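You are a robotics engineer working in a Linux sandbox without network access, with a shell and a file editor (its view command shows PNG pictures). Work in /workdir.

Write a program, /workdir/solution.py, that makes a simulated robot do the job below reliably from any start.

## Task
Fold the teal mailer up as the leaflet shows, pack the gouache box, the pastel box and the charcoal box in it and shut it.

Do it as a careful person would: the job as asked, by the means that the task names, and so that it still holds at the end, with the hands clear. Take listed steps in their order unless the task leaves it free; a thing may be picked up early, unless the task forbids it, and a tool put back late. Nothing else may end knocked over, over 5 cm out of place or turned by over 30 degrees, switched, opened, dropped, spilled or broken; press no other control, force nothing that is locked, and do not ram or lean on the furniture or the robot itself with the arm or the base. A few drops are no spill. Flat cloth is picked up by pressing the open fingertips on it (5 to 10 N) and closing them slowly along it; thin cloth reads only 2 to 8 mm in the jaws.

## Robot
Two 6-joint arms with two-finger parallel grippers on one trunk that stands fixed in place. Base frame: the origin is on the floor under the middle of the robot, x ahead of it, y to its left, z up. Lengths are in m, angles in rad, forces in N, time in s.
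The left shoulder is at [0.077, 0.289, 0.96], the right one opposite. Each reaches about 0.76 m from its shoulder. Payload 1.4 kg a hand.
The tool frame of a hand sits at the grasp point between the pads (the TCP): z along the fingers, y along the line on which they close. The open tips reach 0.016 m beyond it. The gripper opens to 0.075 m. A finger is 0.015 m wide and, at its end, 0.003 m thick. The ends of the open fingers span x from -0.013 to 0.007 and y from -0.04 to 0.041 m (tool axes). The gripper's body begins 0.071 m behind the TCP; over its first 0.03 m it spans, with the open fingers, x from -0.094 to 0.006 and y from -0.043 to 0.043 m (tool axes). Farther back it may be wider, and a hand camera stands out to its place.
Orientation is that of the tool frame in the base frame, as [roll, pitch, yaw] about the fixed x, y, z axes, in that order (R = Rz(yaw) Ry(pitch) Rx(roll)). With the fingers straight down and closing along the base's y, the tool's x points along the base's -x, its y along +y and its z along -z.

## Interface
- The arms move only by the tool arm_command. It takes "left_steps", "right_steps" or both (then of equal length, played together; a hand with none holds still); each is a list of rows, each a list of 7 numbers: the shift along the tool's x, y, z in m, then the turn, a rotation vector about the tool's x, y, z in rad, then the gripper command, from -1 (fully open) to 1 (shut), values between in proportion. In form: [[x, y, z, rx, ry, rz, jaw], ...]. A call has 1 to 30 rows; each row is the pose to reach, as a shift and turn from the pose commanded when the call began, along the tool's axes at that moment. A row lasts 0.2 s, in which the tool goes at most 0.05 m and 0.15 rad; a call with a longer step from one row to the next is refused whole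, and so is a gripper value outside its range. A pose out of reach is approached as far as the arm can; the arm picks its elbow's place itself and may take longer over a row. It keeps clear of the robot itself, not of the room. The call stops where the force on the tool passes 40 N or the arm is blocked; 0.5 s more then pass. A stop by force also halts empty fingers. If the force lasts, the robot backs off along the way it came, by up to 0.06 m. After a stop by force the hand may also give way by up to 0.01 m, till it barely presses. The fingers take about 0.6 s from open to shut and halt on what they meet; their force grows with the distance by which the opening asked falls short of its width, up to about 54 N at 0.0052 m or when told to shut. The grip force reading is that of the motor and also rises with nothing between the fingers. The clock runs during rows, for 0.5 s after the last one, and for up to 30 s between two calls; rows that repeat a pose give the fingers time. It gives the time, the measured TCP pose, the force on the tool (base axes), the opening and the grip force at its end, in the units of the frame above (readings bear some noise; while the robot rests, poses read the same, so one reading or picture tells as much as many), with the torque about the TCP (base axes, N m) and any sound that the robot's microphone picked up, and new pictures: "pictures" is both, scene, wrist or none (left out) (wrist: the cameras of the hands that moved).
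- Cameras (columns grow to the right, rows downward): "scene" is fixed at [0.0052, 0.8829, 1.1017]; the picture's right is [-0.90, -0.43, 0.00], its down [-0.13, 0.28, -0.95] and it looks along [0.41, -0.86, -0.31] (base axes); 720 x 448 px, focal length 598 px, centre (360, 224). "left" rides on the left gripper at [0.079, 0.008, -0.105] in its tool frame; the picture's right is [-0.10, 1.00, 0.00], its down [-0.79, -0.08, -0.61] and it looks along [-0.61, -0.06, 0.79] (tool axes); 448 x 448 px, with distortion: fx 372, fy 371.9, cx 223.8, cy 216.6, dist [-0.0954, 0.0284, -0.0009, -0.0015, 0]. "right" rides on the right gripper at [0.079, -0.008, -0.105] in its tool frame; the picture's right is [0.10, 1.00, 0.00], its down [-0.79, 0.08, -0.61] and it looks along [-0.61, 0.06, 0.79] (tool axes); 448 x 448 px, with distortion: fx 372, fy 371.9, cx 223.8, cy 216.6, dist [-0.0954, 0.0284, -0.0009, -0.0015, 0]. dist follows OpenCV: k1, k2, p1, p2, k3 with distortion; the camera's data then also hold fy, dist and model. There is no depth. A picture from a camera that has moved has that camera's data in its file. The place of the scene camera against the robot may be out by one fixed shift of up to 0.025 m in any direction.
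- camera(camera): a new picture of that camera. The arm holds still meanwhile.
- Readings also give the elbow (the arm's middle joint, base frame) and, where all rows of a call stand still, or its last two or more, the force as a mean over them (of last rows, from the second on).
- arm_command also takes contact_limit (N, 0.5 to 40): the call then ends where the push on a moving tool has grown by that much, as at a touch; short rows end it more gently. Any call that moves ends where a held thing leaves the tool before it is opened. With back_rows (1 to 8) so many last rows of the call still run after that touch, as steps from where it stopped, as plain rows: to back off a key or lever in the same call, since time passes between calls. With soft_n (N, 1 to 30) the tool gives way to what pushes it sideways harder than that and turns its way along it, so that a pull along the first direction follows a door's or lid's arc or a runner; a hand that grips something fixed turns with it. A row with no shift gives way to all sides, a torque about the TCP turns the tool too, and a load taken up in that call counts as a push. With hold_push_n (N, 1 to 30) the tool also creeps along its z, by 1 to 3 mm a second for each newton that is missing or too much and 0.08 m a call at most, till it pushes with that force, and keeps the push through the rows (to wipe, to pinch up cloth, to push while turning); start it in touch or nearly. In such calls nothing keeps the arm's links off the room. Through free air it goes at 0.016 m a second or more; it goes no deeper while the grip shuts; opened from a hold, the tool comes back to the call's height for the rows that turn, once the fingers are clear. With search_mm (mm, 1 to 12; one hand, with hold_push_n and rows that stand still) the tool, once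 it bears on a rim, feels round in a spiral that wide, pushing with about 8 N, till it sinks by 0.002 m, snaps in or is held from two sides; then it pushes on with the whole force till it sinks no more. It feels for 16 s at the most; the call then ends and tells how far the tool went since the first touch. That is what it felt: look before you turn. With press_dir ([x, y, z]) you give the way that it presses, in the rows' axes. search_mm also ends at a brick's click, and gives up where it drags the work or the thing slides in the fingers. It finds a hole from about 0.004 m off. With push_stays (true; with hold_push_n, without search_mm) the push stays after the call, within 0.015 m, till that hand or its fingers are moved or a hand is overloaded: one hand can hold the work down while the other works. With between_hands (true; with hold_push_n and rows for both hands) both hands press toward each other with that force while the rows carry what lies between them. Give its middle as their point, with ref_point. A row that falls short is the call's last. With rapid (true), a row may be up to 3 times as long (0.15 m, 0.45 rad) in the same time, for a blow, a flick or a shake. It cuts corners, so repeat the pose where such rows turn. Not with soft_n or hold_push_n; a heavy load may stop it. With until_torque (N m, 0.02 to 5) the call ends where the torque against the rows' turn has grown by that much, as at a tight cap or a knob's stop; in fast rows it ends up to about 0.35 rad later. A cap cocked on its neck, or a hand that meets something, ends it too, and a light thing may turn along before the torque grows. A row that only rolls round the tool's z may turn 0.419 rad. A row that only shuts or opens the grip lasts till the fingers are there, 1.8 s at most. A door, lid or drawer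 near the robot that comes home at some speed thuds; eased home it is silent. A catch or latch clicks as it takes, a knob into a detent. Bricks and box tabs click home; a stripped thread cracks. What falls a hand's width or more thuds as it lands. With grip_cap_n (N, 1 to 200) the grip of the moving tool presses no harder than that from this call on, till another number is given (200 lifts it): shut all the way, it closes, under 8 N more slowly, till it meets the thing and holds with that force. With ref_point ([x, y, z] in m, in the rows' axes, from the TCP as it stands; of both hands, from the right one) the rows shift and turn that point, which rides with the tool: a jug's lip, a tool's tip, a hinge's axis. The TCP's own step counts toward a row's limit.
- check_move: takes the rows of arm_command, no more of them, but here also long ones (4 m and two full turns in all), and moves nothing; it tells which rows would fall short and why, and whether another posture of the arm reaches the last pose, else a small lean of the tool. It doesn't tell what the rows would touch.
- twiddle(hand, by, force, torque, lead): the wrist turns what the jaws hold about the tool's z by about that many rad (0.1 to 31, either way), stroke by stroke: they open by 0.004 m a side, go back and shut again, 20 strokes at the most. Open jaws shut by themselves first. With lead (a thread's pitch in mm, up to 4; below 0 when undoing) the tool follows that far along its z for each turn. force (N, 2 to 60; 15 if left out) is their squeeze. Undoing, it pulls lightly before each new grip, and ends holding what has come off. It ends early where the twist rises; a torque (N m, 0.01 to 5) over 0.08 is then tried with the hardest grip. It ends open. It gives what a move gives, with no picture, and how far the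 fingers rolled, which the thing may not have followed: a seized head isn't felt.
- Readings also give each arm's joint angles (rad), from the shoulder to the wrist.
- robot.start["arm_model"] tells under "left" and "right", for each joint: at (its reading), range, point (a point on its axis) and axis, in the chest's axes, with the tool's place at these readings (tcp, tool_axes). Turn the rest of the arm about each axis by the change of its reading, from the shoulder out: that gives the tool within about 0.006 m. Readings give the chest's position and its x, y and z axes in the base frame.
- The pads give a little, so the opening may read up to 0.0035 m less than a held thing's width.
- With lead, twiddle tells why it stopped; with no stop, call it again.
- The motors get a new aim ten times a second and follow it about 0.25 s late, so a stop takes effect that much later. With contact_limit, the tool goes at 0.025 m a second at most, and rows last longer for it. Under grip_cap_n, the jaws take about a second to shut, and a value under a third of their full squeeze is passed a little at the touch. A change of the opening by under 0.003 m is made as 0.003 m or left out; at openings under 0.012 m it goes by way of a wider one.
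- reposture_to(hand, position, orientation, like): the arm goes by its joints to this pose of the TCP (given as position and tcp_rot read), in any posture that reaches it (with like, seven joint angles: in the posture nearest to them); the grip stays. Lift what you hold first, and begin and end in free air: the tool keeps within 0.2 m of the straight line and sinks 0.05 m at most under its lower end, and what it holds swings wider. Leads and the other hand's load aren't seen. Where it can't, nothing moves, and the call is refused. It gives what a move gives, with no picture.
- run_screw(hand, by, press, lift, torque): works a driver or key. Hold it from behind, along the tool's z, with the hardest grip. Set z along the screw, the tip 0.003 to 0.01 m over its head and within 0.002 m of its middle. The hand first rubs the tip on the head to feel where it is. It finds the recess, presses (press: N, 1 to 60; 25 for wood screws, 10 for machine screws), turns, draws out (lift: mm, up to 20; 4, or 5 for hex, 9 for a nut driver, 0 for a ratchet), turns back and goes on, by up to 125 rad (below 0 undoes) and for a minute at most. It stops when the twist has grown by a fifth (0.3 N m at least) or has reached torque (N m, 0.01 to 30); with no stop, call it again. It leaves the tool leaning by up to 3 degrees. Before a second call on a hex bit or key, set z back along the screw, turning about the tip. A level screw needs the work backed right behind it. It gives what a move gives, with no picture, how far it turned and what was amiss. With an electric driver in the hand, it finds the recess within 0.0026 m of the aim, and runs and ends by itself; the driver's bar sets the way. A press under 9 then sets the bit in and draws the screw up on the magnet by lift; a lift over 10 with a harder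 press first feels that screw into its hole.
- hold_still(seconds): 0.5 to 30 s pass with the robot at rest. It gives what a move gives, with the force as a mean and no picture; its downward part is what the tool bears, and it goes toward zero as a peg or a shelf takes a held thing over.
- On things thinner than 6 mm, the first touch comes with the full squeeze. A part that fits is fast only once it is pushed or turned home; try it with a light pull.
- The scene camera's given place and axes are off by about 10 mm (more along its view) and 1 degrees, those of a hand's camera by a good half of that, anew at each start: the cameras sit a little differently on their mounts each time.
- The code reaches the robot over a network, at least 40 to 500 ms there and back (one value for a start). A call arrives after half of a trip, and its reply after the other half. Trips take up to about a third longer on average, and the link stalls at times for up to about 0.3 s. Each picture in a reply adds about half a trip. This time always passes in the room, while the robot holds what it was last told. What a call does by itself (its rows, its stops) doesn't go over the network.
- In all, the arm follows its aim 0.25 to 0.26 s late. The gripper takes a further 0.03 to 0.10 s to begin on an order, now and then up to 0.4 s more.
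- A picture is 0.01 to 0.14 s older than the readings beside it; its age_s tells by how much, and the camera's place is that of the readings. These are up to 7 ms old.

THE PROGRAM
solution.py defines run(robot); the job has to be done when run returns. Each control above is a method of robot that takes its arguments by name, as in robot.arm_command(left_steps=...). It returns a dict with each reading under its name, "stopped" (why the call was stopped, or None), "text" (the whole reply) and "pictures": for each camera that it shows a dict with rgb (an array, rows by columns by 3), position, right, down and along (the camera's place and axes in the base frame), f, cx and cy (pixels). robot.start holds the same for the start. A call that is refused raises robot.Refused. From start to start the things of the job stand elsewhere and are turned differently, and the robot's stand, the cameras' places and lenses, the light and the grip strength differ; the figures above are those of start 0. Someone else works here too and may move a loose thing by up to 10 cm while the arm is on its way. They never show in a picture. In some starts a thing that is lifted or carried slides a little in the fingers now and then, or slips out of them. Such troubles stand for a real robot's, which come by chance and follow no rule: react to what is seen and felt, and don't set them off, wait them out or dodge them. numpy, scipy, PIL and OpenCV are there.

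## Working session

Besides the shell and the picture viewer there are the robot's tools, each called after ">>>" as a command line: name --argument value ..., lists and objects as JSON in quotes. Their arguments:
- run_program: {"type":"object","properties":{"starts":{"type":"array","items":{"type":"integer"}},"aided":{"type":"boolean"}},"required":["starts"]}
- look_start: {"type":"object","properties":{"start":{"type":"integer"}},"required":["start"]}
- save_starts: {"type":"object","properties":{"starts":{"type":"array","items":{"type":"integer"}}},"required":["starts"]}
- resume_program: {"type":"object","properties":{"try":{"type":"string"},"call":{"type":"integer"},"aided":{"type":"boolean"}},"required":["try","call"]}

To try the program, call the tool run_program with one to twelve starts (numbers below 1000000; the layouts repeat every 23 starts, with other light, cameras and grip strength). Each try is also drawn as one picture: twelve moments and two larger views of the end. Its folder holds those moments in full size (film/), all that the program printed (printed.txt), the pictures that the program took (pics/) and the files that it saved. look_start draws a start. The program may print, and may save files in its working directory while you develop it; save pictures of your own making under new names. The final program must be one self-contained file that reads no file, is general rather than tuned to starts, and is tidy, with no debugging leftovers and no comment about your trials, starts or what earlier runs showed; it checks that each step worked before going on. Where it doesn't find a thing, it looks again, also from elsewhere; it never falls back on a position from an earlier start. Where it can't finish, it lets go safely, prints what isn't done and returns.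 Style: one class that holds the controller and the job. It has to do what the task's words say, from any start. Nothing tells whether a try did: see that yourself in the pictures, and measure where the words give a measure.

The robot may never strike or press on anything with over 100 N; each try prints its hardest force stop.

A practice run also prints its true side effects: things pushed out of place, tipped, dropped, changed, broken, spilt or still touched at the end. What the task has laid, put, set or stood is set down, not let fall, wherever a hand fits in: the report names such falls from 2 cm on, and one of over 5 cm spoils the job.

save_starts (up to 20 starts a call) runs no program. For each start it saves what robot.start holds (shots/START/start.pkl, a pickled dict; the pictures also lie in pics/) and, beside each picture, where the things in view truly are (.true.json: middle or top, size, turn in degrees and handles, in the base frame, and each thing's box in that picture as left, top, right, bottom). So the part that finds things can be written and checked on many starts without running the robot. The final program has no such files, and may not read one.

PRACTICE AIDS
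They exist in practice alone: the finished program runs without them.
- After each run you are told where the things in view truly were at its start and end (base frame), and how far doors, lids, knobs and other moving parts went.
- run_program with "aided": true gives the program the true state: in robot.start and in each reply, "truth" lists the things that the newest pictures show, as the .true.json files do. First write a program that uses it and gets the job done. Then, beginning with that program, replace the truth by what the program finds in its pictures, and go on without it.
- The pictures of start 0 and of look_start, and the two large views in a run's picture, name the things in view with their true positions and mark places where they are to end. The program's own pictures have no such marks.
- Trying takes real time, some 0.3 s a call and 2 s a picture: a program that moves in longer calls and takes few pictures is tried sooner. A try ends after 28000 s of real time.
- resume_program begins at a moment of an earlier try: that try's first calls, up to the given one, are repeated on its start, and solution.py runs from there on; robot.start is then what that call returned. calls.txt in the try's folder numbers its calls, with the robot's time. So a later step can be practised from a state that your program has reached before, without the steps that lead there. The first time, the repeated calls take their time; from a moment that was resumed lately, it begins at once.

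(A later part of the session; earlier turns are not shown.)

```bash
cd /workdir && ls fin dev tools && wc -l fin/*.py && cat mk2
```

```text
dev:
base0.py
base1.py
ctl.py
devtail.py
e1.py
e10.py
e11.py
e12.py
e13.py
e14.py
e15.py
e16.py
e17.py
e18.py
e19.py
e2.py
e20.py
e21.py
e22.py
e23.py
e24.py
e25.py
e26.py
e27.py
e28.py
e29.py
e3.py
e30.py
e31.py
e32.py
e33.py
e34.py
e35.py
e36.py
e37.py
e4.py
e5.py
e6.py
e7.py
e8.py
e9.py
f1.py
f2.py
keys.py
kin.py
ops.py
pack.py
plan.py
push.py

fin:
00_head.py
10_arm.py
20_card.py
30_view.py
32_things.py
40_keys.py
42_push.py
50_state.py
52_move.py
54_see.py
55_fit.py
55_search.py
56_survey.py
57_room.py
58_look.py
60_plan.py
62_shift.py
64_boxes.py
70_fold.py
80_job.py

tools:
bx0.py
bx1.py
c1.py
c2.py
c3.py
cal0.py
cal1.py
d1.py
d10.py
d2.py
d3.py
d4.py
d5.py
d6.py
d7.py
d8.py
d9.py
des2.py
design.py
draw.py
flat.py
geo0.py
hand1.py
k0.py
kp.py
lay.py
lf0.py
lg.py
lg2.py
lib.py
lib2.py
lib3.py
mont.py
pics.py
pl0.py
pl1.py
pl2.py
r0.py
r1.py
reach1.py
rm0.py
s0.py
sv0.py
sv1.py
t1.py
tips.py
tips2.py
top.py
top2.py
    78 fin/00_head.py
   166 fin/10_arm.py
   134 fin/20_card.py
   122 fin/30_view.py
    74 fin/32_things.py
   225 fin/40_keys.py
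    62 fin/42_push.py
    78 fin/50_state.py
   179 fin/52_move.py
    64 fin/54_see.py
    62 fin/55_fit.py
    42 fin/55_search.py
    69 fin/56_survey.py
    94 fin/57_room.py
    43 fin/58_look.py
    50 fin/60_plan.py
    73 fin/62_shift.py
   226 fin/64_boxes.py
   217 fin/70_fold.py
   112 fin/80_job.py
  2170 total
#!/bin/bash
# ./mk2 dev/fN.py : final sources + dev tail + experiment
cd /workdir; cat fin/[0-8]*.py dev/devtail.py "$@" > solution.py; python3 -m py_compile solution.py
```

```bash
cd /workdir && cat fin/00_head.py fin/10_arm.py fin/20_card.py
```

```text
"""Folds the teal mailer, packs the three boxes in it and shuts it.

Lengths are in metres and angles in radians, unless a name or a comment says otherwise.
"""
import math
from collections import namedtuple
from types import SimpleNamespace

import cv2
import numpy as np
from scipy.linalg import block_diag
from scipy.spatial import cKDTree
from scipy.spatial.transform import Rotation

MM, DEG = 0.001, math.pi / 180
TABLE_Z = 0.74
HANDS = ("left", "right")
OTHER = {"left": "right", "right": "left"}
SIDE = {"left": 1.0, "right": -1.0}
UP = np.array([0.0, 0.0, 1.0])


class NoWay(RuntimeError):
    """An arm finds no free way to its aim."""


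def Rx(a):
    c, s = math.cos(a), math.sin(a)
    return np.array([[1, 0, 0], [0, c, -s], [0, s, c]])


def Ry(a):
    c, s = math.cos(a), math.sin(a)
    return np.array([[c, 0, s], [0, 1, 0], [-s, 0, c]])


def Rz(a):
    c, s = math.cos(a), math.sin(a)
    return np.array([[c, -s, 0], [s, c, 0], [0, 0, 1]])


def turn(vector):
    vector = np.array(vector, float)
    return Rotation.from_rotvec(vector.reshape(-1, 3)).as_matrix().reshape(vector.shape + (3,))


def turn_vector(R):
    return Rotation.from_matrix(R).as_rotvec()


def unit(v):
    v = np.asarray(v, float)
    return v / np.linalg.norm(v, axis=-1, keepdims=True)


def wrap(a):
    return (a + math.pi) % (2 * math.pi) - math.pi


def transposed(M):
    return np.swapaxes(M, -1, -2)


def least_gaps(a, a_radii, b, b_radii):
    """For each ball of a, the gap to the nearest ball of b."""
    squares = (a ** 2).sum(-1)[..., None] + (b ** 2).sum(-1)[..., None, :] - 2 * a @ transposed(b)
    return (np.sqrt(np.maximum(squares, 0)) - b_radii).min(-1) - a_radii


Block = namedtuple("Block", "centre axes half")


def block_gap(block, points):
    """How far points are from a block; less than zero within it."""
    d = np.abs((points - block.centre) @ block.axes) - block.half
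    return np.linalg.norm(np.maximum(d, 0), axis=-1) + np.minimum(d.max(-1), 0)


# ---------------------------------------------------------------- the arms

DOWN = np.diag([-1.0, 1.0, -1.0])
SHOULDER_Z, BASE_X, BASE_Y, SHOULDER_OUT = 0.96, 0.06, 0.3, 0.02
UPPER, FORE, FORE_UP, WRIST, HAND, CRANK = 0.264, 0.245, 0.06, 0.074, 0.1662, 0.044
Q_LOW = np.array([-2.58, -1.536, -1.536, -3.107, -1.536, -2.059])
Q_HIGH = np.array([2.58, 2.059, 1.483, -0.035, 1.536, 2.059])
OPENING = 0.075
TIP = np.array([0.006, 0.0, 0.0155])  # the end of the shut fingers, in tool axes
EYE, SIGHT = np.array([0.079, 0, -0.105]), unit((-0.39, 0, 0.92))  # the camera, and its look past the fingertips
STIFFNESS = np.array([80.0, 80, 80, 10, 10, 10])  # of the joints, N m / rad
PLATFORM = Block(np.array([0, 0, 0.847]), np.eye(3), np.array([0.157, 1, 0.047]))
LINKS = ((SHOULDER_OUT, 0, 0), (0, 0, UPPER), (FORE, 0, FORE_UP), (0, 0, -WRIST), (0, 0, 0), (-CRANK, 0, -HAND))


def about(axis, angle):
    """Rotation matrices about the x, y or z axis (0, 1, 2), for an array of angles."""
    R = np.zeros(np.shape(angle) + (3, 3))
    i, j = (axis + 1) % 3, (axis + 2) % 3
    R[..., axis, axis], R[..., i, i], R[..., j, i] = 1, np.cos(angle), np.sin(angle)
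    R[..., j, j], R[..., i, j] = R[..., i, i], -R[..., j, i]
    return R


def chain(hand, q):
    """Points on the six joint axes, the axes, and the tool's place and axes."""
    p, R = np.zeros(q.shape[:-1] + (3,)) + (BASE_X, SIDE[hand] * BASE_Y, SHOULDER_Z), np.eye(3)
    points, axes = [], []
    for k, axis in enumerate((2, 1, 1, 1, 0, 2)):
        R = R @ about(axis, q[..., k])
        points.append(p)
        axes.append(R[..., axis])
        p = p + R @ LINKS[k]
    return np.stack(points, -2), np.stack(axes, -2), p, R @ DOWN


def solve_arm(hand, p, R):
    """Joint angles for tool poses, and the least room that is left in their ranges."""
    w = p - CRANK * R[..., 0] - HAND * R[..., 2] - (BASE_X, SIDE[hand] * BASE_Y, SHOULDER_Z)
    q0 = np.arctan2(w[..., 1], w[..., 0])
    M = about(2, -q0) @ R @ DOWN
    pitch = np.arctan2(M[..., 0, 2], M[..., 2, 2])
    x = np.hypot(w[..., 0], w[..., 1]) - SHOULDER_OUT + WRIST * np.sin(pitch)
    z = w[..., 2] + WRIST * np.cos(pitch)
    fore, d = math.hypot(FORE, FORE_UP), np.hypot(x, z)
    bend = np.arccos(np.clip((d * d - UPPER ** 2 - fore ** 2) / (2 * UPPER * fore), -1, 1))
    q1 = np.arctan2(x, z) - np.arctan2(fore * np.sin(bend), UPPER + fore * np.cos(bend))
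    q2 = bend - math.atan2(FORE, FORE_UP)
    q = np.stack([q0, q1, q2, pitch - q1 - q2, np.arcsin(np.clip(-M[..., 1, 2], -1, 1)),
                  np.arctan2(M[..., 1, 0], M[..., 1, 1])], -1)
    return q, np.minimum(np.minimum(q - Q_LOW, Q_HIGH - q).min(-1), (UPPER + fore - d) * 10)


def hand_axes(heading, lean=0.0, roll=0.0):
    """Fingers down, the hand's bulk toward `heading`, the tips leaning toward it and rolled to its left (degrees)."""
    return about(2, np.radians(heading)) @ about(0, np.radians(roll)) @ about(1, -np.radians(lean)) @ DOWN


def hand_balls():
    """Balls that fill a shut hand (tool axes), their radii, and the side to which each moves as it opens."""
    balls = []
    for z, thick, heel, count in ((14.5, 3, -6, 3), (8, 4, -11, 4), (0, 5, -17, 5), (-10, 7.5, -25, 5), (-20, 10, -32, 5),
                                  (-32, 15, -43, 4), (-45, 21, -58, 4), (-60, 27, -82, 5)):
        balls += [(x, s * thick / 2, z, thick / 2, s) for x in np.linspace(heel, 7 - thick / 2, count) for s in (-1, 1)]
    balls += [(x, y, -75, 11, 0) for x in (-80, -56, -32, -7) for y in (-34, -12, 12, 34)]
    balls += [(-44, 0, z, 31, 0) for z in (-108, -136, -165)]
    balls += [(5, 0, -100, 11, 0), (28, 0, -106, 9, 0), (50, 0, -110, 9, 0), (76, 0, -110, 21, 0)]
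    balls = np.array(balls)
    return balls[:, :3] * MM, balls[:, 3] * MM, balls[:, 4:] * (0, 0.5, 0)


BALLS, BALL_RADII, BALL_TRAVEL = hand_balls()
ARM_BALLS = ((4, 5, 0, 0.033), (3, 4, 0, 0.037), (3, 4, 0.5, 0.037), (2, 3, 0.8, 0.042), (2, 3, 0.6, 0.045),
             (2, 3, 0.4, 0.05), (2, 3, 0.2, 0.05), (2, 3, 0, 0.05))  # between which joints, how far along, radius
BODY_RADII = np.r_[BALL_RADII, 0.031, 0.031, [ball[3] for ball in ARM_BALLS]]
OUTER_BALLS = np.r_[0, 1, 4, 5, 34, 35, 52, 53, 60, 61, 68:74, 76:87:3, 77, 83, 86:len(BODY_RADII)]  # enough for its outline


def body_balls(hand, q, opening):
    """Centres of the balls that fill a hand, its wrist and its forearm."""
    points, axes, p, R = chain(hand, q)
    local = BALLS + BALL_TRAVEL * np.asarray(opening)[..., None, None]
    arm = [points[..., 4, :] + out * axes[..., 4, :] for out in (0.04, 0.07)]
    arm += [points[..., a, :] * (1 - share) + points[..., b, :] * share for a, b, share, _ in ARM_BALLS]
    return np.concatenate([p[..., None, :] + local @ transposed(R), np.stack(arm, -2)], -2)


def cross_matrix(v):
    return np.array([[0, -v[2], v[1]], [v[2], 0, -v[0]], [-v[1], v[0], 0]])


# What makes a hand lie off its reading: joint offsets, sag under gravity, a shift, a lean, a slow
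# warp over the table, and the camera's seat on the hand (turn, shift). Expected values and spreads.
ERROR_MEAN = np.r_[np.zeros(6), [0, 2e-3, 3e-3, 12e-3, 12e-3, 0.1], np.zeros(21)]
ERROR_SPREAD = np.r_[[0.012, 0.02, 0.02, 0.07, 0.012, 0.018], [1e-6, 2e-3, 2e-3, 0.012, 0.012, 0.08],
                     [0.012] * 3, [0.012] * 3, [0.012] * 9, [0.009] * 3, [0.008] * 3]
N_ERROR = len(ERROR_MEAN)


def error_terms(hand, p, R):
    """Matrix from an arm's error terms to the turn and shift of its tool, for a pose as it is read."""
    points, axes, _, _ = chain(hand, solve_arm(hand, p, R)[0])
    links = (points[..., 1:5, :] + points[..., 2:, :]) / 2
    centres = np.concatenate([points[..., :1, :], links, (p - R @ (0.04, 0, 0.11))[..., None, :]], -2)
    borne = np.triu(np.ones((6, 6))) * -9.81 * np.array([0, 1.2, 0.9, 0.4, 0.35, 0.7])
    moment = borne @ centres - points * borne.sum(1)[:, None]
    torque = axes[..., 0] * moment[..., 1] - axes[..., 1] * moment[..., 0]
    F = np.zeros(p.shape[:-1] + (6, N_ERROR))
    F[..., :3, :6], F[..., 3:, :6] = transposed(axes), transposed(np.cross(axes, p[..., None, :] - points))
    F[..., 6:12] = F[..., :6] * torque[..., None, :]
    F[..., 3:, 12:15] = F[..., :3, 15:18] = np.eye(3)
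    for i in range(3):
        F[..., 3 + i, 18 + 3 * i:21 + 3 * i] = p - (0.38, 0.05, 0.78)
    return F


def stiffness_at(hand, q, point):
    """Force per shift at a point of the hand."""
    points, axes, _, _ = chain(hand, q)
    J = np.cross(axes, point - points)
    return np.linalg.inv(J.T @ (J / STIFFNESS[:, None]))


# A key is an aim for a hand: the middle between its fingertips, its axes, its opening, whether it
# grips, and the force with which it presses.
Key = namedtuple("Key", "tip R width grip force")


def key(place, R, width=0.0, finger=0, grip=False, force=(0, 0, 0)):
    """A key from mm; with `finger` (1 or -1), `place` is meant for the tip of that finger."""
    tip = np.array(place, float) - finger * R[..., 1] * (width / 2 + 1)
    return Key(tip * MM, R, width * MM, grip, np.array(force, float))


def shifted(k, *by):
    """The key moved by so many mm, without its force."""
    return k._replace(tip=k.tip + np.array(by) * MM, force=np.zeros(3))


def pressing(k, newtons):
    return k._replace(force=-newtons * UP)


def opened(k, width):
    return k._replace(width=width * MM, grip=False)


def moved(k, origin, axes):
    return k._replace(tip=origin + axes @ k.tip, R=axes @ k.R, force=axes @ k.force)


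def swung(k, about_point, degrees):
    """The key turned about a point (mm) by a rotation vector."""
    Q, at = turn(np.array(degrees) * DEG), np.array(about_point) * MM
    return k._replace(tip=at + Q @ (k.tip - at), R=Q @ k.R)


def mirrored(k):
    flip = np.array([-1.0, 1, 1])
    return k._replace(tip=flip * k.tip, R=flip[:, None] * k.R * (1, -1, 1), force=flip * k.force)


def joints_at(hand, k):
    return solve_arm(hand, k.tip - k.R @ TIP, k.R)


# ---------------------------------------------------------------- the mailer
# The mailer's own axes: u along its length, v from the front wall to the lid, z up from the table.
# Its panels are given as they lie in the flat blank, in mm; the right half is mirrored for the left.

CARD = 3 * MM


def blank_panels():
    """Name -> (parent, point on the crease, crease axis, outline, which outline edges are cut)."""
    def whole(half):
        return half + [(-u, v) for u, v in half[::-1]]

    panels = {
        "base": (None, (0, 0), (1, 0), whole([(98.4, -59), (98.4, 59)]), ""),
        "front": ("base", (0, -59), (-1, 0),
                  whole([(3, -114.9), (8, -118), (11, -125.5), (95, -125.5), (95, -59)]), "ccc...ccc."),
        "back": ("base", (0, 59), (1, 0), whole([(95, 59), (95, 126)]), ""),
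        "lid": ("back", (0, 126), (1, 0), whole([(87, 126), (87, 241)]), ""),
        "tuck": ("lid", (0, 241), (1, 0),
                 whole([(82, 241), (82, 280), (80.5, 288), (76, 294.5), (69.5, 299), (62, 300.5)]), "c" * 11),
    }
    ear = [(95, 62), (146, 62), (149, 65), (149, 107.5), (123.5, 121.8), (95, 123.8)]
    sides = {
        "outer": ("base", 98.4, [(98.4, -60), (165.4, -60), (165.4, 60), (98.4, 60)], "c.c."),
        "top": ("outer", 165.4, [(165.4, -55.5), (172, -55.5), (172, 55.5), (165.4, 55.5)], "c.c."),
        "inner": ("top", 172, [(172, -55.5), (236.5, -53.5), (236.5, -43), (236.5, -18), (236.5, 18), (236.5, 43),
                               (236.5, 53.5), (172, 55.5)], "cc.c.cc."),
        "front ear": ("front", 95, [(u, -v) for u, v in ear[::-1]], "ccccc."),
        "back ear": ("back", 95, ear, "ccccc."),
        "wing": ("lid", 87, [(87, 128), (100, 130.5), (110, 135), (120, 143), (130, 155), (144, 176), (144, 213),
                             (87, 233)], "ccccccc."),
    }
    for side, s in (("left", -1), ("right", 1)):
        for name, (parent, u, outline, cut) in sides.items():
            parent = parent if parent in panels else f"{side} {parent}"
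            if s < 0:
                outline, cut = [(-a, b) for a, b in outline[::-1]], cut[-2::-1] + cut[-1]
            panels[f"{side} {name}"] = (parent, (s * u, 0), (0, -s), outline, cut)
    return {name: (parent, np.array([*at, 1.5]) * MM, np.array([*axis, 0.0]), np.array(outline) * MM, cut)
            for name, (parent, at, axis, outline, cut) in panels.items()}


PANELS = blank_panels()
CREASES = [name for name in PANELS if name != "base"]
SLOTS = [np.array([(94, 19), (89.3, 19), (89.3, 43), (94, 43)])[::su * sv] * (su * MM, sv * MM)
         for su in (1, -1) for sv in (1, -1)]


def panel_frames(angles):
    """Where the points of the flat blank go at crease angles (an array, or degrees by name): name -> (R, shift)."""
    if isinstance(angles, dict):
        angles = np.array([angles.get(name, 0.0) for name in CREASES]) * DEG
    frames = {"base": (about(0, 0 * angles[..., 0]), 0 * angles[..., :3])}
    for k, name in enumerate(CREASES):
        parent, at, axis, _, _ = PANELS[name]
        R, t = frames[parent]
        Q = R @ about(int(axis[0] == 0), axis.sum() * angles[..., k])
        frames[name] = (Q, t + (R - Q) @ at)
    return frames


def panel_corners(angles):
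    """The corners of all panels, one panel after the other, in the mailer's axes."""
    return np.concatenate([t[..., None, :] + np.insert(PANELS[name][3], 2, CARD / 2, 1) @ transposed(R)
                           for name, (R, t) in panel_frames(angles).items()], -2)


CORNER_ENDS = np.cumsum([len(panel[3]) for panel in PANELS.values()])[:-1]


def edge_samples(step=4 * MM):
    """Points along the cut edges and creases, their outward normals, the panel of each, and which are on a crease."""
    edges = [("base", slot[i], slot[(i + 1) % 4], False) for slot in SLOTS for i in (1, 3)]
    for name, (parent, at, axis, outline, cut) in PANELS.items():
        for i, (a, b) in enumerate(zip(outline, np.roll(outline, -1, 0))):
            crease = parent is not None and np.abs(np.cross(np.c_[[a, b], [at[2]] * 2] - at, axis)).max() < 1e-6
            if crease or cut[i:i + 1] == "c":
                edges.append((name, a, b, crease))
    samples = []
    for name, a, b, crease in edges:
        count, along = max(1, int(np.linalg.norm(b - a) / step)), unit(b - a)
        samples += [([*(a + (b - a) * (k + 0.5) / count), CARD / 2], [along[1], -along[0], 0.0], name, crease)
                    for k in range(count)]
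    return map(np.array, zip(*samples))


EDGE_POINTS, EDGE_NORMALS, EDGE_OWNERS, EDGE_CREASES = edge_samples()


def convex(outline):
    return cv2.convexHull(outline.astype(np.float32))[:, 0].astype(float)


def borders(polygon):
    """Outward normals and offsets of the sides of a convex polygon."""
    normals = unit((np.roll(polygon, -1, 0) - polygon)[:, ::-1] * (1, -1))
    return normals, (normals * polygon).sum(1)


BORDERS = {name: borders(convex(panel[3])) for name, panel in PANELS.items()}


def panel_gap(name, points):
    """How far points, given in a panel's flat axes, are from it."""
    normals, offsets = BORDERS[name]
    beside, off = (points[..., :2] @ normals.T - offsets).max(-1), np.abs(points[..., 2] - CARD / 2) - CARD / 2
    return np.hypot(np.maximum(beside, 0), np.maximum(off, 0)) + np.minimum(np.maximum(beside, off), 0)


def panel_hit(name, eye, points):
    """At which share of the way to each point a look from the eye meets a panel; all in the panel's flat axes."""
    rise = points[:, 2] - eye[2]
    share = (CARD / 2 - eye[2]) / np.where(np.abs(rise) < 1e-9, 1e-9, rise)
    hit = eye[:2] + share[:, None] * (points[:, :2] - eye[:2])
    return np.where((share > 0) & (hit @ BORDERS[name][0].T < BORDERS[name][1] + 0.7 * MM).all(1), share, np.inf)


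def rim(angles):
    """Points all round the mailer, in its axes; the first four are the corners of its base."""
    frames = panel_frames(angles)
    edges = [frames[name][0] @ point + frames[name][1] for name, point in zip(EDGE_OWNERS[::13], EDGE_POINTS[::13])]
    return np.r_[panel_corners(angles), edges]


def placed(places):
    """The mailer's origin and axes for places (x, y, turn) on the table."""
    places = np.asarray(places, float)
    return places * (1, 1, 0) + TABLE_Z * UP, about(2, places[..., 2])


def place_distance(a, b):
    return np.linalg.norm((np.asarray(a) - b) * (1, 1, 0.17), axis=-1)
```

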